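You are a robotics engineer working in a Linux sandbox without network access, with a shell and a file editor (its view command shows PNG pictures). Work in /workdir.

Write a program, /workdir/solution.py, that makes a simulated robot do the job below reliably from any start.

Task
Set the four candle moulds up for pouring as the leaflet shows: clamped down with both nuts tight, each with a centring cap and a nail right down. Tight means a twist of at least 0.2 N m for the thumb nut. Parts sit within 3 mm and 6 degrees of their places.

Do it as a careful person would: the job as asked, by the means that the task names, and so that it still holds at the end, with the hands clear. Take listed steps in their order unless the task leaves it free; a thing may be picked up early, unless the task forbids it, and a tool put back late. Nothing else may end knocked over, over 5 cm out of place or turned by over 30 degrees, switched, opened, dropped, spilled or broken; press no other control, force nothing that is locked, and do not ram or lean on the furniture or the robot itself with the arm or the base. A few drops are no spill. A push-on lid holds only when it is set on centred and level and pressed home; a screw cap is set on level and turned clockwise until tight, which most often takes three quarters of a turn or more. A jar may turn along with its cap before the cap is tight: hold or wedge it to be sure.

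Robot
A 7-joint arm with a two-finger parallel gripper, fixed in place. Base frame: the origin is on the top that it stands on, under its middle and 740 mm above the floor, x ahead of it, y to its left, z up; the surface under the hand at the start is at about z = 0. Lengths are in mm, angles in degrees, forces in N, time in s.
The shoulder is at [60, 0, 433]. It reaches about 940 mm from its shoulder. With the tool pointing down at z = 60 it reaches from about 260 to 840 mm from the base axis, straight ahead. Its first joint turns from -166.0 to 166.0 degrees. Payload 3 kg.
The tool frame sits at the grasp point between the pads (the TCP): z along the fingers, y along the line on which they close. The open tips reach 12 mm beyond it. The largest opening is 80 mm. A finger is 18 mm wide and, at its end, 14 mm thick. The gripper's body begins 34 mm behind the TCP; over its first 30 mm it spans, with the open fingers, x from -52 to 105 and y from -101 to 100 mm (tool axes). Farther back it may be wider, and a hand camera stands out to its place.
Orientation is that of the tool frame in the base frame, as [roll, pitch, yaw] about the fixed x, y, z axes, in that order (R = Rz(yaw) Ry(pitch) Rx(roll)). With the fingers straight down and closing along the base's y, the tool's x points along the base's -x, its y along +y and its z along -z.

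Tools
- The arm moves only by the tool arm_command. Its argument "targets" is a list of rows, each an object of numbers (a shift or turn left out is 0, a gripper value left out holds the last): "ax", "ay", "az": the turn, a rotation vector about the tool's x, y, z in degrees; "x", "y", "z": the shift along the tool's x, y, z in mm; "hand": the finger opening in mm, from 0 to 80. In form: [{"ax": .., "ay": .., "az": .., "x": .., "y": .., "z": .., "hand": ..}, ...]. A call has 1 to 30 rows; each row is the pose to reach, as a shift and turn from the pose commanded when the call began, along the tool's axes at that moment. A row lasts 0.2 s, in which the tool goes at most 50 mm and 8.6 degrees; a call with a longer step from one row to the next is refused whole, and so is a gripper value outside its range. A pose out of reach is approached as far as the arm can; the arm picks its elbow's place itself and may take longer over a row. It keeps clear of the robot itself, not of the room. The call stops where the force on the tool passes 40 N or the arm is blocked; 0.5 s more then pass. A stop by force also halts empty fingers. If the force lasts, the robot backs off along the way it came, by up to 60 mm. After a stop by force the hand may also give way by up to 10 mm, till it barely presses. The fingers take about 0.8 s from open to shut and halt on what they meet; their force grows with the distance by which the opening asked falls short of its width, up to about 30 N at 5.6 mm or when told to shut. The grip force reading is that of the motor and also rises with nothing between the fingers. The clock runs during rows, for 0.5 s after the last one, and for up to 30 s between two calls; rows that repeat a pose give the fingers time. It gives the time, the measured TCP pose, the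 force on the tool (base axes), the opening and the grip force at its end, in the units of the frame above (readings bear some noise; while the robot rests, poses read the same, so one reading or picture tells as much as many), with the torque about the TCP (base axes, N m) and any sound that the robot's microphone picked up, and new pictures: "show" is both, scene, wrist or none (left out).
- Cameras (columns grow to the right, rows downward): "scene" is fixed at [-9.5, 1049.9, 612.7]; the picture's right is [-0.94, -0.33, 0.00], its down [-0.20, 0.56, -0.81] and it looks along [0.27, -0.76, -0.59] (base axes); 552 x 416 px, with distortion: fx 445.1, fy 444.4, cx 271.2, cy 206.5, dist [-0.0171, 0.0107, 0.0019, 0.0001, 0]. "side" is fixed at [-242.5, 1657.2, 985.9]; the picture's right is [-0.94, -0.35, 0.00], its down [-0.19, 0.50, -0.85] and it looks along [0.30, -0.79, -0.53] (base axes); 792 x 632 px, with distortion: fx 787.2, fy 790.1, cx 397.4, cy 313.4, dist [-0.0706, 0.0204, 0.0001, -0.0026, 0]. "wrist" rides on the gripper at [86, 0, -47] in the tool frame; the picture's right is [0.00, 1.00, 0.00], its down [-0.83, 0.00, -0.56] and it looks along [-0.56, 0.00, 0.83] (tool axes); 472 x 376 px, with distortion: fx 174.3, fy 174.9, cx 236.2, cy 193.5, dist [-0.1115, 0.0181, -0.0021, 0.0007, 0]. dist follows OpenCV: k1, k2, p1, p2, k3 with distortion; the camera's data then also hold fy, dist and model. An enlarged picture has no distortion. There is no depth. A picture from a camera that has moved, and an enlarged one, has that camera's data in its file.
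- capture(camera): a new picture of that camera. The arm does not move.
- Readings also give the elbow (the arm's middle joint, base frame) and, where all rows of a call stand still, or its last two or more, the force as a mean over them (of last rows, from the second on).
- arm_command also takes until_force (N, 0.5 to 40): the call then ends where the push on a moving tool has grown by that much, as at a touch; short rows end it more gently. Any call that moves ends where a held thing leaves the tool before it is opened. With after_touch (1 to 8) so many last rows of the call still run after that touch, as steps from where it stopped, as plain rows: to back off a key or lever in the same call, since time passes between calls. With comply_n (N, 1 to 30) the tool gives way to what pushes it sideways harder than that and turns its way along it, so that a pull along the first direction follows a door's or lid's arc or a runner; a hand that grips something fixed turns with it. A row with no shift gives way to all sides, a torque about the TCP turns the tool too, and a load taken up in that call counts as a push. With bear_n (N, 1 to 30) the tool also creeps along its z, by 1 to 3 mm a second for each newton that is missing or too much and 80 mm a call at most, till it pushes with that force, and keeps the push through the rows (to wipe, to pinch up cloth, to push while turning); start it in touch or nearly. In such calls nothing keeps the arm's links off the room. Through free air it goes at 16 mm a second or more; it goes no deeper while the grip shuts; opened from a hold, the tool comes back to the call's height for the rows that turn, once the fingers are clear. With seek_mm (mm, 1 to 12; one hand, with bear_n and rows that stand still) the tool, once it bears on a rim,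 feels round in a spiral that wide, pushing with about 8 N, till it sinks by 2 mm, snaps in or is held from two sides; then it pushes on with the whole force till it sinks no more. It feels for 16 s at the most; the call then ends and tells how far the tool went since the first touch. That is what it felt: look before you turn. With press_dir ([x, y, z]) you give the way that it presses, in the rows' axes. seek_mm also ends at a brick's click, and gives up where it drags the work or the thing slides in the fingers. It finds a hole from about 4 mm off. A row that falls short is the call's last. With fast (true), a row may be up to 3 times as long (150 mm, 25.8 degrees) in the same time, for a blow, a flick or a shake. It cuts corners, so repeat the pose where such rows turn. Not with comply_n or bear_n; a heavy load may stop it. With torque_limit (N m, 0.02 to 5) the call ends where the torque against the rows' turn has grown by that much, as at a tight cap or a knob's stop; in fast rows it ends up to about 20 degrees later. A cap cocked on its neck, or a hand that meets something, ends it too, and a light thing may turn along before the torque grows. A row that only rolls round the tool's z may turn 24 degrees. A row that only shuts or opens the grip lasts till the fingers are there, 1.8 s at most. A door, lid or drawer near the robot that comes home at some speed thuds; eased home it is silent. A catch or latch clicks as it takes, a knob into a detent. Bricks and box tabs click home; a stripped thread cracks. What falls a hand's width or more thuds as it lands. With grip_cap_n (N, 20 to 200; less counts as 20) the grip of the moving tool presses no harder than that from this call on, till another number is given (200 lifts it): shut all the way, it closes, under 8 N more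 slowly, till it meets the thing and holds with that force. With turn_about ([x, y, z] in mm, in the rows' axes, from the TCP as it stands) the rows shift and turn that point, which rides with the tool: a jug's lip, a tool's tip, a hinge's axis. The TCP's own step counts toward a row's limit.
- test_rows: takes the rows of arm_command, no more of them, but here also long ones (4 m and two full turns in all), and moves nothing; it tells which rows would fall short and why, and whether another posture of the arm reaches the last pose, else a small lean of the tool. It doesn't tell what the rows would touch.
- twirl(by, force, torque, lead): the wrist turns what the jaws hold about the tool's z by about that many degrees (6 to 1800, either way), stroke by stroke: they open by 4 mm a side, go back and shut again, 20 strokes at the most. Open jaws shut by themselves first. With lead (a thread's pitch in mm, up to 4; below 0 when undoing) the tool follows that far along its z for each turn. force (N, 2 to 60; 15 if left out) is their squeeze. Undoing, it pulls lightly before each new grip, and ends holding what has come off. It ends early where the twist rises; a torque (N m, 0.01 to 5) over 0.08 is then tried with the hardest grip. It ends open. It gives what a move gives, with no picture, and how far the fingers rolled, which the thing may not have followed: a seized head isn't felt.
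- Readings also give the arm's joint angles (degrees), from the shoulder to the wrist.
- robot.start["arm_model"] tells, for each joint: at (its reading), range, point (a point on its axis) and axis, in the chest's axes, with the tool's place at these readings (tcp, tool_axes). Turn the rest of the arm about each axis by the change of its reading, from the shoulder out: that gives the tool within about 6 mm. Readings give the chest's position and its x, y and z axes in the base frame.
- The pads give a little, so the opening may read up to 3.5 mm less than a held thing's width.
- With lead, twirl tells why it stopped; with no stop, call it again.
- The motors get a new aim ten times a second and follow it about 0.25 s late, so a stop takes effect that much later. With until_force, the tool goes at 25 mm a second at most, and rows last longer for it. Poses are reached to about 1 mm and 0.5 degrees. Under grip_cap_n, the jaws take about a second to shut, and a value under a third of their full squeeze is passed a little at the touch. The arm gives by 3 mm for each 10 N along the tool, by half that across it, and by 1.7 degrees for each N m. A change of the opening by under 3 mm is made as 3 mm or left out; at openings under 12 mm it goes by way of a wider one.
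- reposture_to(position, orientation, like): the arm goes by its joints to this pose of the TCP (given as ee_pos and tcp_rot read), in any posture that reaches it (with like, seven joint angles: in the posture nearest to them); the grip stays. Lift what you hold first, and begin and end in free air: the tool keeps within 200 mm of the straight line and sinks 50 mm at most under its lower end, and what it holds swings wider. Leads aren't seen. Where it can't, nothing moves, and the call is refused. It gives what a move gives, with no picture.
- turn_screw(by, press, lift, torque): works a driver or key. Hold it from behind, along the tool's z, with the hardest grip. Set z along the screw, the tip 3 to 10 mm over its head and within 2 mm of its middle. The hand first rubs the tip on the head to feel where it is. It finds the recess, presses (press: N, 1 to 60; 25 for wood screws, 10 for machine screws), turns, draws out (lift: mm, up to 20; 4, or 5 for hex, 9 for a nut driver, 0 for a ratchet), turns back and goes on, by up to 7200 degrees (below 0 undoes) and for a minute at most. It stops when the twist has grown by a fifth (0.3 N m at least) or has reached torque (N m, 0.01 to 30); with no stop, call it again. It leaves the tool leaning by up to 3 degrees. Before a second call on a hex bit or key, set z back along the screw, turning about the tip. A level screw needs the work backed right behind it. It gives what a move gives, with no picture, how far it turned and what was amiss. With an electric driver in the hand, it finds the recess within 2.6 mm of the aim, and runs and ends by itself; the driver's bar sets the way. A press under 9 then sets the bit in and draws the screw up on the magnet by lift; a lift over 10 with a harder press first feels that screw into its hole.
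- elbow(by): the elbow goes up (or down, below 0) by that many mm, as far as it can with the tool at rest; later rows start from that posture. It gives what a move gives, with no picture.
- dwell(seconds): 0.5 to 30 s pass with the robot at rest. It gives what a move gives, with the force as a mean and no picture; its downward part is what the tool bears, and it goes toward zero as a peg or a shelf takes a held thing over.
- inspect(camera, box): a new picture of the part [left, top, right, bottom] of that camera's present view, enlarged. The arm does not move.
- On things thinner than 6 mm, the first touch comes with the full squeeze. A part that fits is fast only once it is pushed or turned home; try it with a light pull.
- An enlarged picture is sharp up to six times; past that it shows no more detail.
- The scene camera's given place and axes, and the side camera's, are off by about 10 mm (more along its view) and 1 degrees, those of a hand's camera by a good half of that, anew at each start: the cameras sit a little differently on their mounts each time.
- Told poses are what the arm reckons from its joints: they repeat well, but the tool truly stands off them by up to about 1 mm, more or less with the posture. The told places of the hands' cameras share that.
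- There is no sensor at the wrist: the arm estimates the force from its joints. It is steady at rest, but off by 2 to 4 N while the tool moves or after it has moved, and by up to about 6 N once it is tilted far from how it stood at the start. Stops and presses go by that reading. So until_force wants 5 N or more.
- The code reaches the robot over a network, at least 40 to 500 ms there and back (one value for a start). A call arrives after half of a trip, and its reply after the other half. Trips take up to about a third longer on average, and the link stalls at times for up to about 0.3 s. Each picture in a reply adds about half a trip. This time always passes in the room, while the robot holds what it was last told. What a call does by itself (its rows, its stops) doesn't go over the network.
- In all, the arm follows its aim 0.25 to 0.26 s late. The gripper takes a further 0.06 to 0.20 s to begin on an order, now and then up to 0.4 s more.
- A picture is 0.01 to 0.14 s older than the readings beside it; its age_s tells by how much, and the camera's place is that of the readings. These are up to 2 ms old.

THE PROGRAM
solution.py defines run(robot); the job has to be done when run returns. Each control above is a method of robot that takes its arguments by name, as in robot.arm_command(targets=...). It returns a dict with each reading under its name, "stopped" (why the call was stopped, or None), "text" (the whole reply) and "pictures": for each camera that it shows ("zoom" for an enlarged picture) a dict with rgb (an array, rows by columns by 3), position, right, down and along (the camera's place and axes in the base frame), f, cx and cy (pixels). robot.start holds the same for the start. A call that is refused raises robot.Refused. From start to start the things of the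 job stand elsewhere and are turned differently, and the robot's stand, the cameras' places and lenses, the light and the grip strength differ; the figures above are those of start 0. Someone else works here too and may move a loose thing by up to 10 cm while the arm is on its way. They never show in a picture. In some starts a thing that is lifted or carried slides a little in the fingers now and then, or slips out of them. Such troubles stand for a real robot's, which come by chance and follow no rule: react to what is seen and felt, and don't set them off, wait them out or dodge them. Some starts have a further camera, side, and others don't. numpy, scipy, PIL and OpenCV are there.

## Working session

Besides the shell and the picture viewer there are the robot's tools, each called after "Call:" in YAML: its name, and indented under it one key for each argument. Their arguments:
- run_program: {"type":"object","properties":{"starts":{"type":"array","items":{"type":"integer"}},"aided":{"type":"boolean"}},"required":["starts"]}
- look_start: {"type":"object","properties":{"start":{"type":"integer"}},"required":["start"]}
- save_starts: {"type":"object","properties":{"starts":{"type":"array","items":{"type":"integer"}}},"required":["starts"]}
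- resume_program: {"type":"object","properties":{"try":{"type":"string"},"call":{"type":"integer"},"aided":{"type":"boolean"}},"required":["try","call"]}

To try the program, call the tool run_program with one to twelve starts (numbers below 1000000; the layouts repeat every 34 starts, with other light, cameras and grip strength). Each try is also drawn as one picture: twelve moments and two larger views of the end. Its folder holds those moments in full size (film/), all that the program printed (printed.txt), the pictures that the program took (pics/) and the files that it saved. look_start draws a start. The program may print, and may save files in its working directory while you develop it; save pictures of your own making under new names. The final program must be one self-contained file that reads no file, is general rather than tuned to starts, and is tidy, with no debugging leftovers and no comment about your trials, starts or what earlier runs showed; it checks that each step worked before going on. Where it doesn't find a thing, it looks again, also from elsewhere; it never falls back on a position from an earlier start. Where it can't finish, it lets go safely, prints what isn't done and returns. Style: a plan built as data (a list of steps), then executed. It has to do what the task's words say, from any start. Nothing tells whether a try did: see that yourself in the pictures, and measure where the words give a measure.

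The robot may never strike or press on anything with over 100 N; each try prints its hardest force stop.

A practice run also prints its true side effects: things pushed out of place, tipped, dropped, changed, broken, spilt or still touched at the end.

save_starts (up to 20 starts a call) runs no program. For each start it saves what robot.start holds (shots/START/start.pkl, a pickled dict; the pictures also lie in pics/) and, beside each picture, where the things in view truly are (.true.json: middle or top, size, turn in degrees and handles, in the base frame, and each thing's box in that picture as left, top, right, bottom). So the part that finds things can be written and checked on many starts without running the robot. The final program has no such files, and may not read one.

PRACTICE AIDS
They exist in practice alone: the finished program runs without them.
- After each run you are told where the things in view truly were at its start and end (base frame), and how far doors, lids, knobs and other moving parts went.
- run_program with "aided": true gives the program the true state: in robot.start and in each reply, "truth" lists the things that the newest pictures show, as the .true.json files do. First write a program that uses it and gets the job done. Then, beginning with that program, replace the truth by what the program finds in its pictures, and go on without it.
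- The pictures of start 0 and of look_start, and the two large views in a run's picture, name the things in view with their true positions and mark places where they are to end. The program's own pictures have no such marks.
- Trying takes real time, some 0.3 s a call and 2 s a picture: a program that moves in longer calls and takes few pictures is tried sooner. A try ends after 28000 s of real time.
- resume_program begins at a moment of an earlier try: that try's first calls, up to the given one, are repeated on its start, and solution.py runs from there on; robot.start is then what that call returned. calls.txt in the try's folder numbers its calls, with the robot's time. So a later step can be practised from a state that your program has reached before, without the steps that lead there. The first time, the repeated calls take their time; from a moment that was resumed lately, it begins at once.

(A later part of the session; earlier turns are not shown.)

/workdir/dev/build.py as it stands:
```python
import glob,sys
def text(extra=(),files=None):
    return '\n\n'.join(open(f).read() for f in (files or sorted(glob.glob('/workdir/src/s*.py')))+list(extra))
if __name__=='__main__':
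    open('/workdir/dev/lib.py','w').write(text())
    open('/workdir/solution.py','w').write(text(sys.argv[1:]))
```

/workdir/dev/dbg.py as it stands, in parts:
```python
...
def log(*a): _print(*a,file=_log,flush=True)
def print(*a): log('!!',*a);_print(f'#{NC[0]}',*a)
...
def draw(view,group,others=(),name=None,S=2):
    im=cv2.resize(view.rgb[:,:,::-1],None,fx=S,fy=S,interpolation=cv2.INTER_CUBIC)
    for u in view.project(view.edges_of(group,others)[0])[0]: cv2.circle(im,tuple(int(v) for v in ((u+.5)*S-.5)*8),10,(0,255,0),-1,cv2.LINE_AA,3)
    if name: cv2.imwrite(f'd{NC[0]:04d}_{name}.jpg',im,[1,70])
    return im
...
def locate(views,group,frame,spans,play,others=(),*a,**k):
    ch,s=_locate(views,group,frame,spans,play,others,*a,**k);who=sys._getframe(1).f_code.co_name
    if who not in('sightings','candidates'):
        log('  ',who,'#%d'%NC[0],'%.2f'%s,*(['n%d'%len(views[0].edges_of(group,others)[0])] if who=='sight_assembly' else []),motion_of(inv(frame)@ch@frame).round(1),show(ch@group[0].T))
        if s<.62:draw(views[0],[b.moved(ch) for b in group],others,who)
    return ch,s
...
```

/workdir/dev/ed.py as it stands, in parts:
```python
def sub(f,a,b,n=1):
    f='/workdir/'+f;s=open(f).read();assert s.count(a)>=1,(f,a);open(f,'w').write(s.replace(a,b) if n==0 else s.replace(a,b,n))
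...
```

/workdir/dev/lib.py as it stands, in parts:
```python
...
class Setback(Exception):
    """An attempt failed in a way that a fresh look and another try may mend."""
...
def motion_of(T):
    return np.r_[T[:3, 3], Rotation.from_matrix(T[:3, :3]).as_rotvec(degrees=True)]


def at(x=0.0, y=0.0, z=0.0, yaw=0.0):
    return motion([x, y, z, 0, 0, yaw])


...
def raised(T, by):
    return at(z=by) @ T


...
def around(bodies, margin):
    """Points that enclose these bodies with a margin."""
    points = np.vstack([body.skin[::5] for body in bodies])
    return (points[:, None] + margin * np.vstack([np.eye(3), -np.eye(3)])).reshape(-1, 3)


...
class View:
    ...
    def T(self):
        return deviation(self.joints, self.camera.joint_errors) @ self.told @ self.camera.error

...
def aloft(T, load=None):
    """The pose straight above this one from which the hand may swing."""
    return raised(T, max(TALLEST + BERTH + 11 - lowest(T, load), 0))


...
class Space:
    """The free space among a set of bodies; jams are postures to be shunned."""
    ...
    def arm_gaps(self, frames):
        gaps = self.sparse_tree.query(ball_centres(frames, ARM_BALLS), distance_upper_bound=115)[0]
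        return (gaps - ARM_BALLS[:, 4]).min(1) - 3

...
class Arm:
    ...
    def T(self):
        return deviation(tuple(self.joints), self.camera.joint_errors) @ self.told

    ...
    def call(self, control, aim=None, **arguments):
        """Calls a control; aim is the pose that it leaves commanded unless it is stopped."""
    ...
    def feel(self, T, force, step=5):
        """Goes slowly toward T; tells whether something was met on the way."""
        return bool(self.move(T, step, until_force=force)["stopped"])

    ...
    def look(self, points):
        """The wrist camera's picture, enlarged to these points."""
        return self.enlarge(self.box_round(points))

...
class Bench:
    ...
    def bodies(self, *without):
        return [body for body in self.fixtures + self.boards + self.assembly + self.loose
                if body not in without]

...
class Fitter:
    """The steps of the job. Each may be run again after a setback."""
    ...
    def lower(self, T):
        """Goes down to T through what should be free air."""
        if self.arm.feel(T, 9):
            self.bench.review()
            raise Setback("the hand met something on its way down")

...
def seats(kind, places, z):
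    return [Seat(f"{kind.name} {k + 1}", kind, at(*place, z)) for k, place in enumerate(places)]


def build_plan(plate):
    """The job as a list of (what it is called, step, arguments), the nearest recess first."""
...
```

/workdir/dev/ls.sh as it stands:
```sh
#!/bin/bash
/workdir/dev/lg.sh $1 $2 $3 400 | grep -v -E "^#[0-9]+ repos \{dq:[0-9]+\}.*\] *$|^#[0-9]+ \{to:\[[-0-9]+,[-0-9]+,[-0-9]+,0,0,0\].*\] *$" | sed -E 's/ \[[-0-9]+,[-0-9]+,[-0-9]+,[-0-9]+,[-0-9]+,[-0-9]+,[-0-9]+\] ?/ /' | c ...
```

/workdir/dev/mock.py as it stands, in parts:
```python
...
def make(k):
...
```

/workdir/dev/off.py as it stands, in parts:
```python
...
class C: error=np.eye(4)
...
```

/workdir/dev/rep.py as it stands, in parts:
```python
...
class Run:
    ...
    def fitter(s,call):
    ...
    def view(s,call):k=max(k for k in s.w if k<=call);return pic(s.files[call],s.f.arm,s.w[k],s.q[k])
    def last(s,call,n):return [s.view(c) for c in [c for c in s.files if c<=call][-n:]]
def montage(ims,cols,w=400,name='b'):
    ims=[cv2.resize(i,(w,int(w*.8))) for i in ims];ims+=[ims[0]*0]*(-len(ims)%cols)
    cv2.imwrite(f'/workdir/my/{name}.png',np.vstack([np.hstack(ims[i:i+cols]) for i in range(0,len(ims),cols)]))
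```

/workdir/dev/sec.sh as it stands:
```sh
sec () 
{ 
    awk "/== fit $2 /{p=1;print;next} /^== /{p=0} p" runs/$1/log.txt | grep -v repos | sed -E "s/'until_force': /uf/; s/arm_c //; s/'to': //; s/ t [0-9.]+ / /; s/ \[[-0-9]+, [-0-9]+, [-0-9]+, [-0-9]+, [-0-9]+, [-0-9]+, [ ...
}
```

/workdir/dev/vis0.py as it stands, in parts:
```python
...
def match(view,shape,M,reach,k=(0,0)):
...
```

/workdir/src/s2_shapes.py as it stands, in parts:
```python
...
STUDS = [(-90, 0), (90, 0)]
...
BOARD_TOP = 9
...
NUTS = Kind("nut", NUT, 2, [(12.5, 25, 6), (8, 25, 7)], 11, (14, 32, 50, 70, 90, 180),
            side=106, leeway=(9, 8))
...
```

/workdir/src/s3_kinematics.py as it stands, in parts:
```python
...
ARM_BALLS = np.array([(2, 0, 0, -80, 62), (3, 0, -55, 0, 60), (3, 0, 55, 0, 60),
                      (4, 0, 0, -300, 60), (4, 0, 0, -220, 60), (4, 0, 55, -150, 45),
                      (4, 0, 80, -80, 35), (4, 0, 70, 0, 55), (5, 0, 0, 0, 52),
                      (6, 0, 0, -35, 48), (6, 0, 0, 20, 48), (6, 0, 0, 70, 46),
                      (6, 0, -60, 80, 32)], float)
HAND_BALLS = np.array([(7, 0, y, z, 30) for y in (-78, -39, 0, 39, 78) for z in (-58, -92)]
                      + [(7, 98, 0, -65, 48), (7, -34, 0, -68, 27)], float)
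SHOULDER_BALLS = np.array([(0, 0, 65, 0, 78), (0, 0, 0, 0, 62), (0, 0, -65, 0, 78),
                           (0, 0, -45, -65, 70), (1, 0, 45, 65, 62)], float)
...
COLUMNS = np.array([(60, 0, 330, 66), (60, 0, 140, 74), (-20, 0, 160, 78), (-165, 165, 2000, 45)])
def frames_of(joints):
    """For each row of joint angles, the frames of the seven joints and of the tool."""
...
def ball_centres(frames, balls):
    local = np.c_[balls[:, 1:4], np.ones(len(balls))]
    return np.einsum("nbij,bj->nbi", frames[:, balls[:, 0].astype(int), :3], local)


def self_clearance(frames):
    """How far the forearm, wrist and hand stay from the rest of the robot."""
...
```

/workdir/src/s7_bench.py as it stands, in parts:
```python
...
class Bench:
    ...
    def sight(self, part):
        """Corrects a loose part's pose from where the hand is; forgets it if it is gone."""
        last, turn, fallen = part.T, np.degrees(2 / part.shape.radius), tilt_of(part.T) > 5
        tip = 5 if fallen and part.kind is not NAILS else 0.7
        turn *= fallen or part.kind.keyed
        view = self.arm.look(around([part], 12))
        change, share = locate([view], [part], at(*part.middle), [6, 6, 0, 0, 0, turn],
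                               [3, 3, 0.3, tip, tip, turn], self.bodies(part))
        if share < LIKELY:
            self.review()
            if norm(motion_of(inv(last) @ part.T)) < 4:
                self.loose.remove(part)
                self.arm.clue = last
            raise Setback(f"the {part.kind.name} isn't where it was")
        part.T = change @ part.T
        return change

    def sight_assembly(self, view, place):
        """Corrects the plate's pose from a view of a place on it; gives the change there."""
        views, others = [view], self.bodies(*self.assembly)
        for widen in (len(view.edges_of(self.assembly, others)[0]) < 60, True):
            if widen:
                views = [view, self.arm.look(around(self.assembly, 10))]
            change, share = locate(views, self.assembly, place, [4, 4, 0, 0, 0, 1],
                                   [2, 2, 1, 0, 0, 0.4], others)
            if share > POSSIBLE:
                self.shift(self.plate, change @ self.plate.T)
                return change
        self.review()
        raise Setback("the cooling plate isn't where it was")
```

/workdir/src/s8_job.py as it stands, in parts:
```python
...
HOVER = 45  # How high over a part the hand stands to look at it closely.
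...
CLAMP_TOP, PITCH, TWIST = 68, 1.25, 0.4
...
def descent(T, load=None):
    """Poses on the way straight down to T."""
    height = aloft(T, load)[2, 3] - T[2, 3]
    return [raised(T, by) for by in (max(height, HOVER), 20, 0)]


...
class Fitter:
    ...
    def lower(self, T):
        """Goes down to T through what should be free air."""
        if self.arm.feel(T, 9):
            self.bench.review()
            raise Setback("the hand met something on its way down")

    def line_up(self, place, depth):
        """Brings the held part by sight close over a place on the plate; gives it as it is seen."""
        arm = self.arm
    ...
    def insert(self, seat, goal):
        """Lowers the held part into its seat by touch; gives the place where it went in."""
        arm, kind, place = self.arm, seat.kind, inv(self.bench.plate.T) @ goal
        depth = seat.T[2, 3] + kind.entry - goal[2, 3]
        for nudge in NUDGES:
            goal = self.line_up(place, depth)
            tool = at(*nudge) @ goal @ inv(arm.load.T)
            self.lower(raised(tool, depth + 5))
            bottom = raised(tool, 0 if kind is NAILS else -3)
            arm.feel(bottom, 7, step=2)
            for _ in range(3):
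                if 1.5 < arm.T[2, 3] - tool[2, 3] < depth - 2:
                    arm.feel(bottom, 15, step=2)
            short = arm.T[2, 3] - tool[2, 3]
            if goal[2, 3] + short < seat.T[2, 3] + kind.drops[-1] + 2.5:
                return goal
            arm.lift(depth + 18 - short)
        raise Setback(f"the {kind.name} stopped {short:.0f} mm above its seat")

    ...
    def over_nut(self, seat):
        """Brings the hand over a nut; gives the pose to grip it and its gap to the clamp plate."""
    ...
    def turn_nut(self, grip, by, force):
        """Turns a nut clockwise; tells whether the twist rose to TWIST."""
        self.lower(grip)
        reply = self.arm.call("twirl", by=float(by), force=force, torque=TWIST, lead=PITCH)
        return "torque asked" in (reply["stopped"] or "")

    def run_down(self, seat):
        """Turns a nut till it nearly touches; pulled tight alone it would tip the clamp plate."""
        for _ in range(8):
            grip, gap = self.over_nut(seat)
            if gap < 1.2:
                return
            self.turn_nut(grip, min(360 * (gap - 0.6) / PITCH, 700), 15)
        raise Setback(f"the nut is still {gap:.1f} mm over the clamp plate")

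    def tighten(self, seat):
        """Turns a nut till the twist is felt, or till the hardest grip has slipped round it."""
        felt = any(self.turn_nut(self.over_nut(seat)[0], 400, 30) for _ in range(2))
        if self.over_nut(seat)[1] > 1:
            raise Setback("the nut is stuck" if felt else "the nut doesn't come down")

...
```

```bash
cd /workdir && cat > dev/c8.py <<'E'
from rep import *
r=Run(sys.argv[1]);ims=[]
for c in map(int,sys.argv[2:]):
    f=r.fitter(c);b=f.bench;ims.append(draw(r.view(c),b.assembly,b.bodies(*b.assembly)))
montage(ims,3,520)
E
cd dev; python3 c8.py 024_start156 173 177 226; cd ..; . dev/sec.sh; sec 024_start156 "cap 2" 150 | grep -B4 -A1 '!!'; awk '/== fit cap 4/,/== fit nail 1/' runs/024_start156/log.txt | grep -E "grasp|!!|sight |reach|body|block|until_force': 9|0, 0, 0, 0\]\}" | sed -E "s/'until_force': /uf/; s/arm_c //; s/'to': //; s/ t [0-9.]+ / /; s/, /,/g; s/  +/ /g; s/stopped in row/r/" | cut -c1-260 | head -40
```

```text
#448 {[0,0,0,0,0,0,80]} [90.7,-190.4,143.1] F [0.4,4.1,1.1] w 80.0 0.1 
 sightings PLATE 4s 0.79 [393 -15] 49; 0.28 [441 40] 49; 0.23 [342 -74] 49;
 sightings RACK 2s 0.76 [598 135] -134; 0.55 [630 167] -134; 0.47 [662 199] -134;
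 sightings BOARD 2s 0.68 [ 220 -213] 39; 0.51 [ 157 -266] 39; 0.44 [ 282 -161] 39;
!! fit cap 2: the hand met something on its way down
 grasp squar cap [ 92. -189. 18.] tilt 0 2 4s ('lean 34',[-0.5,-1.7,27.5,180.0,-35.0,75.0],14.5,0.0,'4.5')
 grasp squar cap [ 155. -136. 18.] tilt 0 2 3s ('lean 45',[1.5,-1.5,27.1,180.0,-45.0,135.0],14.5,0.0,'5.1')
 sight #500 0.72 [ 0.8 -0.4 0.3 -0.5 -0.3 0. ] [ 155.9 -136. 6.6 -0.2 -0.1 39.9]
#501 {uf9,[-78,-1,76,0,0,0]} [157.1,-136.8,109.2] F [-2.6,1.7,0.9] w 27.0 0.0 [-45,19,5,165,-39,43,5] ["out of reach,approached as far as the arm can: row 8 (row 8: the arm would meet the robot's body; short by 6.0 mm and 0.0 degrees)"]
#502 {[0,0,0,0,0,0,0]} [157.1,-136.8,109.2] F [-2.5,1.9,1.0] w 0.0 21.5 [-45,19,5,165,-39,43,5] 
!! fit cap 4: the fingers didn't close on the cap
 grasp squar cap [ 156. -136. 18.] tilt 0 2 4s ('lean 44',[0.6,-2.1,27.1,-180.0,-45.0,105.0],14.5,0.0,'5.3')
 sight #506 0.77 [-0.1 -0.2 0.3 -0.2 -0.2 0.3] [ 155.9 -136.3 6.9 -0.4 -0.1 40.2]
#507 {uf9,[-77,0,77,0,0,0]} [157.9,-138.0,34.7] F [-0.6,2.1,2.5] w 28.0 0.1 [-40,37,-6,156,-8,31,-3] r 22: touch 
!! fit cap 4: the hand met something on its way down
 grasp squar cap [ 155. -136. 18.] tilt 0 2 5s ('lean 44',[-0.5,-2.1,27.1,180.0,-45.0,75.0],14.5,0.0,'6.0')
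 sight #524 0.82 [ 0.2 -0.5 0.3 -0.1 -0.2 -0.3] [ 155.4 -136.3 7.2 -0.7 -0.2 40.2]
#525 {uf9,[-77,0,77,0,0,0]} [156.2,-137.3,106.5] F [0.0,4.9,0.5] w 27.7 0.0 [-42,20,-13,162,16,44,-8] ["out of reach,approached as far as the arm can: row 8 (row 8: the arm would meet the robot's body; short by 3.0 mm and 0.0 degrees)"]
#526 {[0,0,0,0,0,0,0]} [156.2,-137.2,106.4] F [0.0,5.7,0.3] w 0.0 21.3 [-42,20,-13,163,16,43,-7] 
!! fit cap 4: the fingers didn't close on the cap
 grasp squar cap [ 155. -136. 19.] tilt 0 2 5s ('lean 44',[-21.4,-14.9,27.1,-180.0,-45.0,120.0],14.5,-26.0,'6.9')
 sight #531 0.78 [ 0.4 0.7 0.3 0.2 0.2 -0.5] [ 155.7 -135.5 7.5 -0.4 -0.2 39.7]
#532 {uf9,[-76,1,78,0,0,0]} [148.2,-160.7,104.9] F [-0.8,1.3,0.0] w 79.4 0.1 [-72,22,19,161,-42,47,10] ["out of reach,approached as far as the arm can: row 9 (row 9: the arm would meet the robot's body; short by 6.0 mm and 0.0 degrees)"]
#533 {[0,0,0,0,0,0,0]} [148.1,-160.7,104.9] F [-0.6,1.3,0.1] w 0.0 19.8 [-72,22,19,161,-42,47,10] 
!! fit cap 4: the fingers didn't close on the cap
 grasp squar cap [ 147. -160. 19.] tilt 0 2 3s ('lean 44',[-0.5,-2.1,27.1,180.0,-45.0,75.0],14.5,0.0,'4.2')
 sight #538 0.07 [ 4. 6.4 -0. 0.1 0.5 3.3] [ 150.6 -153.5 7.5 0. 0.1 43. ]
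!! fit cap 4: the cap isn't where it was
 grasp squar cap [ 155. -136. 19.] tilt 0 2 4s ('lean 44',[1.8,-1.1,27.1,180.0,-45.0,150.0],14.5,0.0,'7.9')
 sight #555 0.78 [ 0.7 -0.1 0.2 -0. 0.2 7.8] [ 155.7 -135.6 7.7 -0.3 -0. 39.8]
#556 {uf9,[-77,1,77,5,0,-6]} [157.5,-135.5,112.4] F [-1.1,-0.5,1.2] w 27.5 0.1 [44,38,-49,168,31,36,-47] ["out of reach,approached as far as the arm can: row 7 (row 7: the arm would meet the robot's body; short by 4.0 mm and 0.0 degrees)"]
#557 {[0,0,0,0,0,0,0]} [157.4,-135.5,112.4] F [-0.9,-0.5,1.3] w 0.0 21.9 [44,38,-49,168,31,36,-47] 
!! fit cap 4: the fingers didn't close on the cap
 grasp squar cap [ 156. -136. 19.] tilt 0 2 4s ('lean 44',[0.5,-2.1,27.1,180.0,-45.0,105.0],14.5,0.0,'7.5')
 sight #562 0.76 [-0.3 -0.5 0.1 -0. 0. 0.1] [ 155.4 -136.1 7.9 -0.3 0. 39.9]
#563 {uf9,[-76,0,77,0,0,0]} [157.3,-137.4,35.2] F [-1.6,1.7,1.1] w 28.0 0.1 [-5,44,-24,155,34,36,-33] 
#564 {[0,0,0,0,0,0,0]} [157.2,-137.4,35.2] F [-1.5,1.6,1.3] w 14.1 28.1 [-5,44,-24,155,34,36,-33] 
!! fit cap 4: the cap has left the fingers
 grasp squar cap [ 232. -154. 19.] tilt 0 2 4s ('lean 24',[0.3,-1.2,27.2,-180.0,-25.0,105.0],14.5,0.0,'2.7')
 sight #591 0.85 [ 0.8 0.1 0.4 -0. -0.2 0. ] [ 232.6 -154.2 7.8 -0.3 -0. 90.8]
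#592 {uf9,[-46,0,97,0,0,0]} [234.2,-154.9,35.1] F [-0.9,0.3,-1.5] w 27.4 0.0 [-12,37,-23,159,-54,6,6] 
#593 {[0,0,0,0,0,0,0]} [233.9,-154.8,35.1] F [-0.7,0.3,0.3] w 14.1 28.3 [-13,36,-23,159,-54,6,6] 
#598 {uf9,[-13,-1,29,0,0,-1]} [446.2,-12.6,121.7] F [-0.5,1.7,1.0] w 14.1 28.0 [-11,23,6,141,10,40,12] 
#600 {uf9,[-5,0,12,0,0,0]} [446.1,-12.3,109.8] F [-1.6,1.3,-1.9] w 14.1 28.1 [-11,25,6,140,10,38,12] 
```

View /workdir/my/b.png

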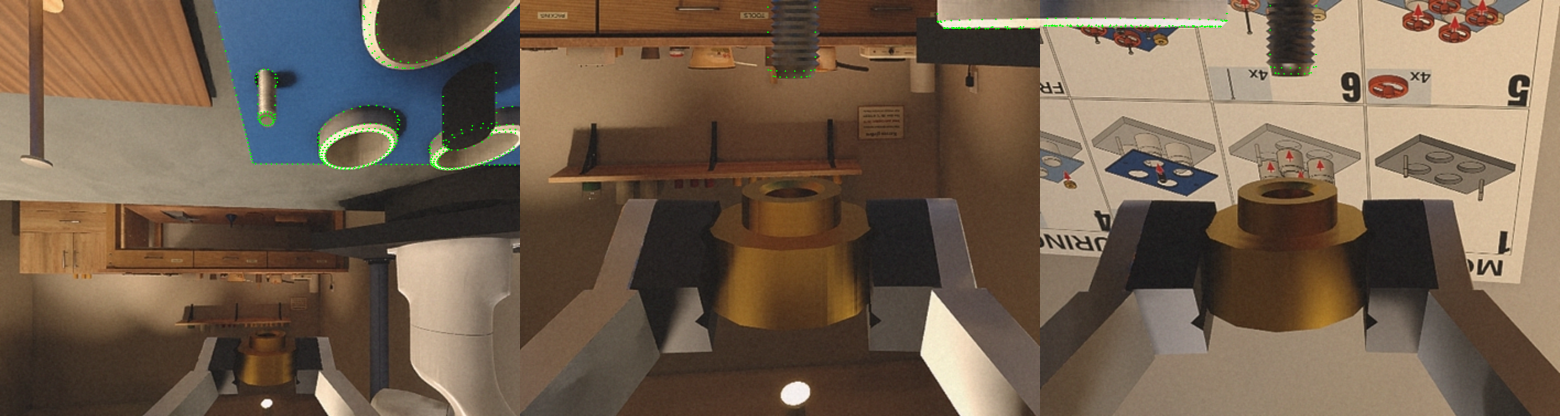

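```bash
cd /workdir && sed -n '/^def follow/,$p' src/s3_kinematics.py; cat > dev/c9.py <<'E'
from rep import *
def detail(q):
    F=frames_of(q);B=np.vstack([ARM_BALLS,HAND_BALLS]);C=ball_centres(F,B)[0];out=[]
    for i in range(6,len(B)):
        for j,(x,y,top,r) in enumerate(COLUMNS):out.append((np.hypot(np.hypot(C[i,0]-x,C[i,1]-y),max(C[i,2]-top,0))-r-B[i,4],i,'col%d'%j,int(C[i,2])))
        for j,(c,s) in enumerate(zip(ball_centres(F,SHOULDER_BALLS)[0],SHOULDER_BALLS)):out.append((norm(C[i]-c)-s[4]-B[i,4],i,'sh%d'%j,int(C[i,2])))
    return [(int(a),*b) for a,*b in sorted(out)[:3]]
if __name__=='__main__':
  for d in sorted(glob.glob('/workdir/runs/0[12]*/log.txt')):
    for l in open(d):
        m=re.match(r'#(\d+) (\S+) .* t \S+ (\[[^\]]*\]).* w \S+ \S+ \[([-0-9, ]+)\]',l)
        if m and "robot's body" in l:
            q=np.array(eval(m[4]),float);print(d[14:26],m[1],m[2],m[3],m[4],int(self_clearance(frames_of(q))[0]),detail(q))
E
cd dev; python3 c9.py | cut -c1-200
```

```text
def follow(joints, start, goal):
    """The postures that these become as the tool goes straight from start to goal."""
    way = motion_of(inv(start) @ goal)
    n = 1 + int(max(norm(way[:3]) / 15, norm(way[3:]) / 8))
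    joints = np.array(joints, float, ndmin=2)
    for share in [*np.arange(1, n + 1) / n, 1, 1]:
        aim, frames = start @ motion(share * way), frames_of(joints)
        tool = frames[:, 7]
        axes = np.stack([frames[:, k, :3, 1 if k % 2 else 2] for k in range(7)], 1)
        levers = tool[:, None, :3, 3] - frames[:, :7, :3, 3]
        jacobian = np.concatenate([np.radians(np.cross(axes, levers)), axes], 2)
        turn = Rotation.from_matrix(aim[:3, :3] @ tool[:, :3, :3].transpose(0, 2, 1))
        miss = np.c_[aim[:3, 3] - tool[:, :3, 3], turn.as_rotvec(degrees=True)]
        square = jacobian.transpose(0, 2, 1) @ jacobian + 1e-3 * np.eye(6)
        joints = joints + (jacobian @ np.linalg.solve(square, miss[..., None]))[..., 0]
    return joints


def ball_centres(frames, balls):
    local = np.c_[balls[:, 1:4], np.ones(len(balls))]
    return np.einsum("nbij,bj->nbi", frames[:, balls[:, 0].astype(int), :3], local)


def self_clearance(frames):
    """How far the forearm, wrist and hand stay from the rest of the robot."""
    balls = np.vstack([ARM_BALLS, HAND_BALLS])
    centres, radii = ball_centres(frames, balls), balls[:, 4]
    gaps = [np.hypot(norm(centres[..., :2] - (x, y), axis=2), np.maximum(centres[..., 2] - top, 0))
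            - radius for x, y, top, radius in COLUMNS]
    shoulder = ball_centres(frames, SHOULDER_BALLS).transpose(1, 0, 2)
    for centre, radius in zip(shoulder, SHOULDER_BALLS[:, 4]):
        gaps.append(norm(centres - centre[:, None], axis=2) - radius)
    return (np.min(gaps, 0) - radii).min(1)
016_start11/ 83 repos [384.3, 109.8, 200.6] 83, 0, -76, 163, -90, 5, 52 1 [(1, 6, 'sh2', 459), (19, 7, 'sh2', 385), (39, 7, 'sh3', 385)]
016_start11/ 85 repos [384.2, 109.7, 200.5] 83, 0, -76, 163, -90, 4, 52 1 [(1, 6, 'sh2', 459), (19, 7, 'sh2', 385), (39, 7, 'sh3', 385)]
016_start11/ 87 repos [384.3, 109.9, 200.5] 83, 0, -76, 163, -90, 4, 52 1 [(1, 6, 'sh2', 459), (19, 7, 'sh2', 385), (39, 7, 'sh3', 385)]
016_start11/ 89 repos [384.3, 109.8, 200.5] 83, 0, -76, 163, -90, 4, 52 1 [(1, 6, 'sh2', 459), (19, 7, 'sh2', 385), (39, 7, 'sh3', 385)]
016_start11/ 90 repos [384.3, 109.9, 200.5] 83, 0, -76, 163, -90, 4, 52 1 [(1, 6, 'sh2', 459), (19, 7, 'sh2', 385), (39, 7, 'sh3', 385)]
017_start11/ 3 arm_c [351.5, 143.3, 199.0] 74, -1, -63, 165, -95, 3, 27 -2 [(-2, 6, 'sh2', 457), (14, 7, 'sh2', 382), (30, 7, 'sh3', 382)]
017_start11/ 5 arm_c [334.3, 155.4, 195.0] 68, -1, -54, 166, -91, 1, 12 1 [(1, 6, 'sh2', 456), (16, 7, 'sh2', 381), (29, 7, 'sh3', 381)]
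017_start11/ 7 arm_c [334.5, 155.4, 195.1] 68, -1, -54, 166, -91, 1, 12 1 [(1, 6, 'sh2', 456), (16, 7, 'sh2', 381), (29, 7, 'sh3', 381)]
018_start55/ 325 arm_c [181.7, 49.6, 89.6] 54, 30, -32, 164, 56, 50, -24 4 [(4, 23, 'col0', 205), (13, 23, 'col1', 205), (43, 13, 'col1', 131)]
018_start55/ 326 arm_c [181.5, 49.0, 135.4] 61, 16, -45, 170, 41, 50, -13 2 [(2, 23, 'col0', 249), (36, 23, 'sh3', 249), (37, 23, 'col1', 249)]
018_start55/ 327 arm_c [181.7, 49.0, 135.2] 61, 16, -45, 170, 41, 51, -13 1 [(1, 23, 'col0', 251), (35, 23, 'sh3', 251), (38, 23, 'col1', 251)]
018_start55/ 346 arm_c [176.4, 86.2, 152.6] 87, 26, -61, 166, 51, 69, -27 9 [(9, 23, 'col0', 268), (17, 23, 'sh3', 268), (48, 13, 'col1', 177)]
018_start55/ 350 arm_c [176.3, 86.2, 152.5] 87, 26, -61, 166, 51, 69, -27 9 [(9, 23, 'col0', 268), (17, 23, 'sh3', 268), (48, 13, 'col1', 177)]
018_start55/ 352 arm_c [176.3, 86.2, 152.5] 87, 26, -61, 166, 51, 69, -27 9 [(9, 23, 'col0', 268), (17, 23, 'sh3', 268), (48, 13, 'col1', 177)]
018_start55/ 356 arm_c [176.3, 86.2, 152.5] 87, 26, -61, 166, 51, 69, -27 9 [(9, 23, 'col0', 268), (17, 23, 'sh3', 268), (48, 13, 'col1', 177)]
018_start55/ 358 arm_c [176.3, 86.2, 152.5] 87, 26, -61, 166, 51, 69, -27 9 [(9, 23, 'col0', 268), (17, 23, 'sh3', 268), (48, 13, 'col1', 177)]
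018_start55/ 362 arm_c [176.3, 86.2, 152.5] 87, 26, -61, 166, 51, 69, -27 9 [(9, 23, 'col0', 268), (17, 23, 'sh3', 268), (48, 13, 'col1', 177)]
018_start55/ 364 arm_c [176.3, 86.2, 152.5] 87, 26, -61, 166, 51, 69, -27 9 [(9, 23, 'col0', 268), (17, 23, 'sh3', 268), (48, 13, 'col1', 177)]
018_start55/ 368 arm_c [176.3, 86.2, 152.5] 87, 26, -61, 166, 51, 69, -27 9 [(9, 23, 'col0', 268), (17, 23, 'sh3', 268), (48, 13, 'col1', 177)]
018_start55/ 370 arm_c [176.3, 86.2, 152.5] 87, 26, -61, 166, 51, 69, -27 9 [(9, 23, 'col0', 268), (17, 23, 'sh3', 268), (48, 13, 'col1', 177)]
018_start55/ 374 arm_c [176.3, 86.2, 152.5] 87, 26, -61, 166, 51, 69, -27 9 [(9, 23, 'col0', 268), (17, 23, 'sh3', 268), (48, 13, 'col1', 177)]
018_start55/ 376 arm_c [176.3, 86.2, 152.5] 87, 26, -61, 166, 51, 69, -27 9 [(9, 23, 'col0', 268), (17, 23, 'sh3', 268), (48, 13, 'col1', 177)]
018_start55/ 380 arm_c [176.3, 86.2, 152.5] 87, 26, -61, 166, 51, 69, -27 9 [(9, 23, 'col0', 268), (17, 23, 'sh3', 268), (48, 13, 'col1', 177)]
018_start55/ 382 arm_c [176.3, 86.2, 152.5] 87, 26, -61, 166, 51, 69, -27 9 [(9, 23, 'col0', 268), (17, 23, 'sh3', 268), (48, 13, 'col1', 177)]
021_start39/ 250 arm_c [283.2, -26.6, 154.6] -52, 4, 39, 168, -163, 9, -17 -5 [(-5, 9, 'sh0', 385), (35, 10, 'sh0', 333), (48, 9, 'col0', 385)]
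024_start156 501 arm_c [157.1, -136.8, 109.2] -45, 19, 5, 165, -39, 43, 5 39 [(39, 23, 'col0', 223), (52, 23, 'col1', 223), (54, 21, 'col1', 149)]
024_start156 525 arm_c [156.2, -137.3, 106.5] -42, 20, -13, 162, 16, 44, -8 34 [(34, 23, 'col0', 223), (48, 23, 'col1', 223), (87, 23, 'sh3', 223)]
024_start156 532 arm_c [148.2, -160.7, 104.9] -72, 22, 19, 161, -42, 47, 10 52 [(53, 23, 'col0', 218), (62, 23, 'col1', 218), (78, 6, 'sh0', 401)]
024_start156 556 arm_c [157.5, -135.5, 112.4] 44, 38, -49, 168, 31, 36, -47 42 [(42, 23, 'col0', 226), (44, 21, 'col1', 152), (51, 21, 'col0', 152)]
024_start157 419 arm_c [188.2, -6.4, 124.1] -26, 34, 33, 156, 142, -26, 44 31 [(31, 24, 'col0', 201), (37, 24, 'col1', 201), (51, 17, 'col1', 177)]
```

```bash
cd /workdir && cat > /tmp/e.py <<'E'
import sys;sys.path.insert(0,'/workdir/dev')
from ed import *
f='src/s8_job.py'
sub(f,'''    height = aloft(T, load)[2, 3] - T[2, 3]
    return [raised(T, by) for by in (max(height, HOVER), 20, 0)]
''','''    height = max(aloft(T, load)[2, 3] - T[2, 3], HOVER)
    return [raised(T, by) for by in (height, height / 2 + 10, 20, 0)]
''')
sub(f,'''            raise Setback("the hand met something on its way down")
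''','''            raise Setback("the hand met something on its way down")
        if norm(motion_of(inv(T) @ self.arm.T)) > 5:
            raise Setback("the arm fell short on its way down")
''')
sub(f,'''            if gap < 1.2:
                return
            self.turn_nut(grip, min(360 * (gap - 0.6) / PITCH, 700), 15)
''','''            by = min(360 * (gap - 0.6) / PITCH, 700)
            if gap < 1.2 or (self.turn_nut(grip, by, 15) and gap < 2):
                return
''')
sub(f,'self.over_nut(seat)[1] > 1:','self.over_nut(seat)[1] > 2:')
f='src/s7_bench.py'
sub(f,'others)[0]) < 60, True)','others)[0]) < 130, True)')
E
python3 /tmp/e.py; dev/ls.sh 024_start157 93 100 190; echo; dev/ls.sh 024_start144 149 155 190; grep -h '!!' runs/024_start1{44,45,57}/log.txt
```

```text
#94 {uf:9,to:[-23,-1,86,0,0,0]} [218.4,297.3,106.1] F [2.4,0.3,-0.1] w 44.2 29.2 
 sight_load #95 0.82 [ 0.1 -0.1 -0. 0. -0.1 -0. ] [218.5 297.1 38.4 -0.1 -0. 30.6]
 sight_assembly #95 0.81 n167 [ 0.1 -0.3 -0.1 0. 0. 0.3] [256.6 260.7 -0.1 0. 0. 90.7]
#96 {uf:9,to:[-3,0,12,0,0,0]} [218.9,296.7,93.2] F [0.5,-0.3,1.4] w 44.2 28.6 
#97 {uf:7,to:[-5,0,18,0,0,0]} [219.4,297.3,77.6] F [0.8,0.6,0.4] w 44.2 28.8 row 10:the force on the tool passed its limit at 40 N (the readings are from after the stop) 
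#98 {to:[0,0,0,0,0,0,54]} [219.4,297.3,77.6] F [0.6,0.6,1.1] w 54.3 0.1 
 let_go #100 0.87 [ 0.1 -0.2 -0.1 -0. 0. 0. ] [219.2 297. 9.9 -0. 0. 30.7]
== fit mould 4 #100 [297988,208896] cpu 268
 grasp squar mould [282. -6. 44.] tilt 0 24 9s (lean 35,[1.7,0.4,44.5,-180.0,-35.0,-165.0],51.5,0.0,4.7)

 sight_load #150 0.85 [ 0.4 0.4 -0. 0.3 0.2 -0. ] [281.1 266.4 38.7 -0.3 0.3 32.5]
 sight_assembly #150 0.79 n278 [-0.4 0.2 0. 0. 0. -0.1] [242.7 304.1 0. 0. 0. 92.2]
#151 {uf:9,to:[0,-1,13,0,0,0]} [281.0,267.7,90.9] F [-1.2,0.3,0.1] w 44.4 27.8 
#152 {uf:7,to:[1,0,19,0,0,0]} [281.6,268.8,85.8] F [-1.9,-1.4,1.4] w 44.4 28.1 row 5:the force on the tool passed its limit at 40 N (the readings are from after the stop) 
 sight_load #154 0.84 [-0.5 -0.3 0.1 -0.1 -0.1 0. ] [281.4 269. 38.4 0.2 -0.3 32.1]
 sight_assembly #154 0.79 n279 [-0. -0.2 -0. 0. 0. -0.1] [242.8 304. -0. 0. 0. 92. ]
#155 {uf:9,to:[1,1,13,0,0,0]} [280.9,267.5,90.5] F [-0.9,-1.2,0.5] w 44.4 27.8 
!! fit mould 2: the hand met something on its way down
!! fit mould 2: the mould isn't where it was
!! The moulds are ready for pouring.
!! fit nut 2: the fingers didn't close on the nut
!! fit nut 2: the nut isn't where it was
!! The moulds are ready for pouring.
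!! fit cap 4: the fingers didn't close on the cap
!! The moulds are ready for pouring.
```

```bash
cd /workdir && cat > /tmp/e.py <<'E'
import sys;sys.path.insert(0,'/workdir/dev')
from ed import *
f='src/s8_job.py'
sub(f,'arm.feel(bottom, 7, step=2)','arm.feel(bottom, 7, step=1.5)')
sub(f,'arm.feel(bottom, 15, step=2)','arm.feel(bottom, 15, step=1.5)')
f='src/s7_bench.py'
sub(f,'''        view = self.arm.look(around([part], 12))
        change, share = locate([view], [part], at(*part.middle), [6, 6''','''        for level in (0, BOARD_TOP):
            if not fallen and abs(last[2, 3] - level) < 4:
                part.T = raised(last, level - last[2, 3])
        view = self.arm.look(around([part], 12))
        change, share = locate([view], [part], at(*part.middle), [6, 6''')
sub(f,'''inv(last) @ part.T)) < 4:''','''inv(last) @ part.T)) < 5:''')
sub(f,'''        part.T = change @ part.T
        return change
''','''        part.T = change @ part.T
        return part.T @ inv(last)
''')
E
python3 /tmp/e.py; python3 dev/build.py dev/dbg.py; grep -h twirl runs/024_start1{40,56}/log.txt | sed -E "s/.*'by': ([0-9.]+), 'force': ([0-9]+).* w [0-9.]+ [0-9.]+ \[[^]]*\]/\1 \2/" | cut -c1-330 | head -16; echo; for r in runs/02[34]_*; do echo -n "${r: -3} $(grep -m1 -oE 'w 2[45]\.[0-9] [0-9.]+' $r/log.txt | cut -d' ' -f3) "; awk '/== fit cap 1|== undo/{exit} /== tighten/{printf "| "} /twirl/{t=($0~/torque asked/)?"T":($0~/slip/?"S":"-"); match($0,/rolled[^0-9]*[0-9]+/); s=substr($0,RSTART,RLENGTH); gsub(/[^0-9]/,"",s); printf "%s%s ",t,s}' $r/log.txt; echo; done
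```

```text
700.0 15 [-0.16, -0.04, -0.05]  ['fingers rolled: 700.0', 'strokes: 6']
700.0 15 [0.08, -0.15, 0.1]  ['fingers rolled: 700.0', 'strokes: 6']
532.52 15 [-0.14, -0.04, 0.05]  ['fingers rolled: 532.0', 'strokes: 5']
700.0 15 [-0.13, -0.28, -0.02]  ['fingers rolled: 700.0', 'strokes: 6']
700.0 15 [-0.09, -0.16, 0.07]  ['fingers rolled: 700.0', 'strokes: 5']
548.34 15 [-0.2, -0.18, 0.01]  ['fingers rolled: 548.0', 'strokes: 5']
400.0 30 [-0.1, -0.21, 0.04] the twist at the wrist rose to the torque asked for ['fingers rolled: 321.0', 'strokes: 5']
400.0 30 [0.05, -0.05, 0.15] it turns too hard, or the strokes slip, at about 0.32 N m ['fingers rolled: 104.0', 'strokes: 4']
400.0 30 [0.17, -0.1, 0.17] the twist at the wrist rose to the torque asked for ['fingers rolled: 11.0', 'strokes: 2']
400.0 30 [-0.12, -0.22, 0.13] the twist at the wrist rose to the torque asked for ['fingers rolled: 22.0', 'strokes: 2']
400.0 30 [0.06, -0.27, 0.04] the twist at the wrist rose to the torque asked for ['fingers rolled: 22.0', 'strokes: 2']
400.0 30 [0.08, -0.22, 0.15]  ['fingers rolled: 400.0', 'strokes: 7']
400.0 30 [-0.06, -0.28, 0.02] the twist at the wrist rose to the torque asked for ['fingers rolled: 381.0', 'strokes: 8']
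400.0 30 [-0.29, -0.16, 0.13] the twist at the wrist rose to the torque asked for ['fingers rolled: 204.0', 'strokes: 4']
700.0 15 [0.06, 0.08, -0.02]  ['fingers rolled: 700.0', 'strokes: 6']
700.0 15 [-0.08, -0.01, 0.08]  ['fingers rolled: 700.0', 'strokes: 6']

113 44.5 -700 -700 -547 -700 -700 -533 | T370 | T230 | T152 | T154 
114 0.0 -700 -700 -555 -700 -700 -520 | T323 | T167 | T49 | T55 
123  
t47 32.6 -700 -700 -700 -700 -700 -659 | T127 | T44 | T221 | T1 
t49 35.7 -700 -700 -420 -700 -700 -602 | T288 | S170 T11 | T278 | T1 
t63 0.1 -700 -700 -508 -700 -700 -644 | T263 | T246 | T38 | T22 
140 0.0 -700 -700 -532 -700 -700 -548 | T321 | S104 T11 | T22 | T22 
141 34.8 -700 -700 -518 -700 -700 -648 | T271 | S155 T168 | T324 | T146 
143 0.1 -700 -700 -581 -700 -700 -364 | -400 T45 | T148 | -400 T21 | T21 
144 28.0 -700 -700 -616 -700 -700 -677 | T171 | T114 | T135 | T54 
145 26.1 -700 -700 -615 -700 -700 -527 | T276 | T134 | -400 T192 | T11 
146 36.6 -700 -700 -674 -700 -700 -528 -222 | T252 | T63 | -400 -400 | T11 
150 0.0 -700 -700 -426 -700 -700 -462 | -400 T380 | T207 | T173 | T53 
152  
154 23.7 -700 -700 -700 -700 -700 -640 | T191 | T139 | -400 -400 | T138 
155 31.3 -700 -700 -594 -700 -700 -636 | -400 T39 | T136 | T22 | T45 
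156 28.0 -700 -700 -697 -700 -700 -700 | T101 | T64 | T2 | T55 
157 0.1 -700 -700 -607 -700 -700 -456 | T376 | T144 | T11 | T2 
```

```bash
cd /workdir && cat dev/mock.py | head -70; export OMP_NUM_THREADS=1 OPENBLAS_NUM_THREADS=1; (timeout 550 python3 dev/mock.py 20 > /tmp/o1 2>&1 & timeout 550 python3 dev/mock.py 21 > /tmp/o2 2>&1; wait); tail -n 12 /tmp/o1 /tmp/o2 | cut -c1-300
```

```text
from off import *
import lib,traceback
KN={'single mould':MOULDS,'centring cap':CAPS,'long nail':NAILS,'clamp plate':CLAMPS,'thumb nut':NUTS}
class R:
    class Refused(Exception):pass
    def __init__(s,k):
        s.start=pickle.load(open(f'shots/{k}/start.pkl','rb'));s.q=np.array(s.start['joint angles'],float);s.w=80;s.swings=0;s.notes=[];s.step="survey";s.deg=0
    def rep(s,**k):
        T=frames_of(s.q)[0,7];return {'ee_pos':T[:3,3],'tcp_rot':show(T)[3:],'joint angles':s.q,'width':s.w,'stopped':None,'text':'','grasp_force':20,**k}
    def reposture_to(s,like,**k): s.deg+=abs(s.q-like).max();s.q=np.array(like);s.swings+=1;s.notes+=[f"<{s.step[-7:]}:{s.q[4]:.0f}>"]*int(abs(s.q[4])>80);return s.rep()
    def arm_command(s,targets,**k):
        r=targets[-1];T=frames_of(s.q)[0,7];s.q=follow(s.q,T,T@motion([r[a] for a in('x','y','z','ax','ay','az')]))[0]
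        if 'hand' in r: s.w=r['hand'] or s.next
        return s.rep()
    def twirl(s,**k):return s.rep(stopped='torque asked')
def make(k):
    r=R(k);f=Fitter(r);b=f.bench;t=json.load(open(f'shots/{k}/pics/000_scene.true.json'))['things']
    N=[x for x in t if x['name']=='long nail'];c=np.mean([n['centre'] for n in N],0);rack=at(c[0],c[1],0,N[0]['yaw'])@at(y=46)
    Cs=[x for x in t if x['name']=='centring cap'];y=np.median([x['yaw'] for x in Cs])
    mid=np.median([apply(at(*x['centre'][:2],0,y),o) for x,o in zip(Cs,[(82,100,0),(0,100,0),(-82,100,0),(-82,5,0)])],0)
    b.boards=[Body(RACK,rack),Body(BOARD,at(*mid,y))];b.fence_off([])
    for x in t:
        if x['name']=='cooling plate':b.plate=Body(PLATE,at(*x['centre'][:2],0,x['yaw']))
        elif x['tilt']>5:b.loose.append(Part(KN[x['name']],at(*x['centre'][:2],0,yaw_of(rack)-90+(k%5-2)*5)@NUT.resting(pitched(x['tilt']))))
        else:b.loose.append(Part(KN[x['name']],at(*x['centre'][:2],x['foot_top_z'][0],x['yaw'])))
    keep=b.boards,b.fences,b.loose;b.boards,b.fences,b.loose=[],[],[]
    f.arm.lift(max(330-f.arm.T[2,3],1));n=[len(list(b.circle()))]
    b.boards,b.fences=keep[:2]
    n.append(len(list(b.tour(b.plate.T[:3,3],215,(120,0,-120)))))
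    for board, sides in zip(b.boards, ((-70, 70), (70, -70))):n.append(len(list(b.tour(board.T[:3, 3], 330, sides))))
    b.loose=keep[2];r.notes+=[] if n==[3,3,2,2] else [f'SURVEY{n}']
    f.arm.look=lambda *a,**k:None;b.sight=lambda *a,**k:I;b.sight_assembly=lambda *a,**k:I;f.sight_load=lambda *a:True;f.check=lambda *a:0;lib.locate=lambda *a,**k:(I,1)
    on=f.over_nut
    def over(seat):n=b.fitted[seat.name];n.T=flattened(n.T,68);return on(seat)
    f.over_nut=over
    return r,f
if __name__=='__main__':
  for k in map(int,sys.argv[1:]):
    r,f=make(k);o=[];t0=time.time();bg=f.best_grasp
    def best(part,holds,goals,*a):
        p=bg(part,holds,goals,*a);r.next=p and p[0].width;o.append(part.kind.name[:2]+('%d'%round(lean_of(p[0].T)) if p else 'X')+('w' if p and p[0].width>50 else '')+('s%d'%abs(p[0].aside) if p and p[0].aside else '')+('?' if a else '')+('(%.0f)'%p[0].cost if p and p[0].cost>4 else ''));return p
    f.best_grasp=best
    for name,step,a in build_plan(f.bench.plate):
        if step is Fitter.check:continue
        r.step=name
        try:step(f,*a)
        except Setback as e:
            if 'off its height' in str(e):continue
            o.append(f'FAIL {name}: {e}');break
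        except Exception:o.append(traceback.format_exc()[-500:]);break
    print(k,' '.join(x for x in o if x[2:]!='0'),'|',''.join(r.notes),r.swings,int(r.deg),'%.0fs'%(time.time()-t0),flush=True)
==> /tmp/o1 <==
20 mo15 mo8 mo15 mo15 ca0?(7) caX? nu45(5) ca25 ca35(4) ca0(7) ca45(6) na15 | <t cap 3:-85><t cap 3:-135> 63 2782 140s

==> /tmp/o2 <==
21 mo15 mo8 mo15 mo35w(5) caX? ca55?(8) nu45(5) ca15 ca25 ca45(7) ca25(9) na15 | <t cap 4:147><t cap 4:147><t cap 4:151>< 1 home:145> 70 3665 197s
```

```bash
cd /workdir && cat > dev/tq2.py <<'E'
_attempt3=attempt
def yaws(f,tag):
    f.arm.call('capture',camera='wrist');t=TRUTH[0] or [];t=t['things'] if isinstance(t,dict) else t
    p=[x for x in t if x['name']=='cooling plate']
    log('   YAW',tag,[(x['centre'][:2],x['yaw']) for x in p],[(x['centre'][2],x['yaw']) for x in sorted((x for x in t if x['name']=='thumb nut'),key=lambda x:norm(f.arm.T[:3,3]-x['centre']))[:1]])
_turn=Fitter.turn_nut
def turn(f,grip,by,force):
    r=_turn(f,grip,by,force)
    if force>15:yaws(f,'std')
    return r
Fitter.turn_nut=turn
def probe(f,seat):
    a=f.arm
    for by,tq in((90,.6),(120,1.0)):
        f.lower(f.over_nut(seat)[0]);a.call('twirl',by=by,force=30,torque=tq,lead=PITCH);yaws(f,f'tq{tq}')
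    f.lower(f.over_nut(seat)[0]);a.call('twirl',by=-100,force=60,torque=2);yaws(f,'undone')
    f.lower(f.over_nut(seat)[0]);a.call('twirl',by=160,force=4);yaws(f,'contact')
def attempt(f,name,*a,**k):
    if name=='fit cap 1':
        for s in seats(NUTS,STUDS,75.4)[:1]:_attempt3(f,'probe',probe,(s,));_attempt3(f,'tighten again',Fitter.tighten,(s,))
    return _attempt3(f,name,*a,**k)
E
export OMP_NUM_THREADS=1 OPENBLAS_NUM_THREADS=1; (python3 dev/mock.py 12 0 15 13 22 > /tmp/o1 2>&1 & python3 dev/mock.py 29 4 7 11 33 > /tmp/o2 2>&1; wait); tail -n 12 /tmp/o1 /tmp/o2 | cut -c1-300
```

```text
Still running in the background as job /tmp/bash_jobs.1000/386a99b254fc (pid 5873).
```

```bash
cd /workdir && cat /tmp/o1 /tmp/o2 | cut -c1-260; python3 dev/build.py dev/dbg.py dev/tq2.py; rm -rf my/keep/{39,39.old,43,43.old,80,89,123}
```

```text
12 mo15 mo15 mo15 mo15(4) caX? ca55?(7) nu8 nu35(4) ca15 ca25 ca45(6) ca25(8) na15 na8 | <n nut 2:131><n nut 2:131><t cap 4:148><t cap 4:148><t cap 4:156>< 1 home:145> 69 3421 165s
0 mo15 ca35s26?(7) ca35? nu15(5) ca25 ca45(5) ca55(8) |  66 2946 123s
15 mo15 mo8 mo15 mo15 ca55?(7) caX? nu45(6) nu45(5) ca25 ca45s26(10) ca55(6) ca55(7) na15 | < 1 home:145> 67 3171 171s
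13 mo8 mo8 mo15 mo15 ca55s26?(11) ca8?(8) nu4 ca25 ca15(7) ca55(7) na8 | <e plate:143><t cap 3:85><t cap 3:146> 67 3221 145s
22 mo15 mo15 mo15 mo15 ca55s26?(11) ca45?(5) nu25 ca25 ca25 ca45(5) ca55(6) na15 na8 | < 2 down:129><n nut 2:129><n nut 2:129><n nut 2:129><n nut 2:129>< 1 home:145> 69 3196 189s
29 mo15 ca45s13?(8) ca25? nu4 ca25 ca35(4) ca55(6) |  62 2604 119s
4 mo15 ca45s26?(9) ca45?(5) nu8 ca25 ca35(4) ca55(6) |  64 2672 123s
7 mo15 mo8 mo15 mo15 FAIL fit mould 4: the arm has no clear way there |  17 1130 28s
11 mo35w(6) mo15 mo15 mo15 ca55s26?(12) ca55?(8) cl15 nu12(4) ca35 ca25 ca35 ca45(5) na35(6) na15 na15 na8 | < 2 down:121><n nut 2:121><n nut 2:121><n nut 2:121><n nut 2:121>< 1 home:150>< 2 home:147>< 3 home:146> 67 4190 243s
33 mo15 mo15 mo8 ca45?(4) caX? nu15 ca15 ca45(5) ca45(5) ca45(4) na15 | < 1 home:145> 62 3059 163s
```

```bash
cd /workdir && cat > dev/c10.py <<'E'
from mock import *
r,f=make(int(sys.argv[1]));ro=Space.route
def route(s,a,b,o,l):
    t=time.time()
    try:w=ro(s,a,b,o,l)
    except NoWay:print('NOWAY',a.round(),frames_of(a)[0,7,:3,3].round(),b.round(),self_clearance(frames_of([a,b])),s.arm_gaps(frames_of([a,b])),'%.0fs'%(time.time()-t));pickle.dump((s,a,b,o,l),open('/tmp/rt.pkl','wb'));raise
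    print('ok',len(w),b.round());return w
Space.route=route;bg=f.best_grasp
def best(*a):p=bg(*a);r.next=p and p[0].width;return p
f.best_grasp=best
for e in build_plan(f.bench.plate)[:4]:print(e[0],attempt(f,*e))
E
export OMP_NUM_THREADS=1 OPENBLAS_NUM_THREADS=1; python3 dev/c10.py 7 | tail -12
```

```text
fit mould 3 True
ok 1 [ 74.  11. -61. 171.  30.  21. -27.]
NOWAY [ 238.   37. -314.  196.  -56.   62.  -37.] [  6. 157. 232.] [ 72.   6. -16. 151.  -1.  38.  -9.] [-79.71  52.82] [inf inf] 1s
fit mould 4: the arm has no clear way there
NOWAY [ 238.   37. -314.  196.  -56.   62.  -37.] [  6. 157. 232.] [ 70.   6. -16. 151.  10.  38.   9.] [-79.71  52.82] [inf inf] 1s
fit mould 4: the arm has no clear way there
NOWAY [ 238.   37. -314.  196.  -56.   62.  -37.] [  6. 157. 232.] [100.   5. -42. 156. -23.  28. -47.] [-79.71  52.82] [inf inf] 1s
fit mould 4: the arm has no clear way there
NOWAY [ 238.   37. -314.  196.  -56.   62.  -37.] [  6. 157. 232.] [ 90.   6. -32. 153. -10.  34. -29.] [-79.71  52.82] [inf inf] 1s
fit mould 4: the arm has no clear way there
ok 3 [ 70.   5. -17. 153.  22.  35.  27.]
fit mould 4 True
```

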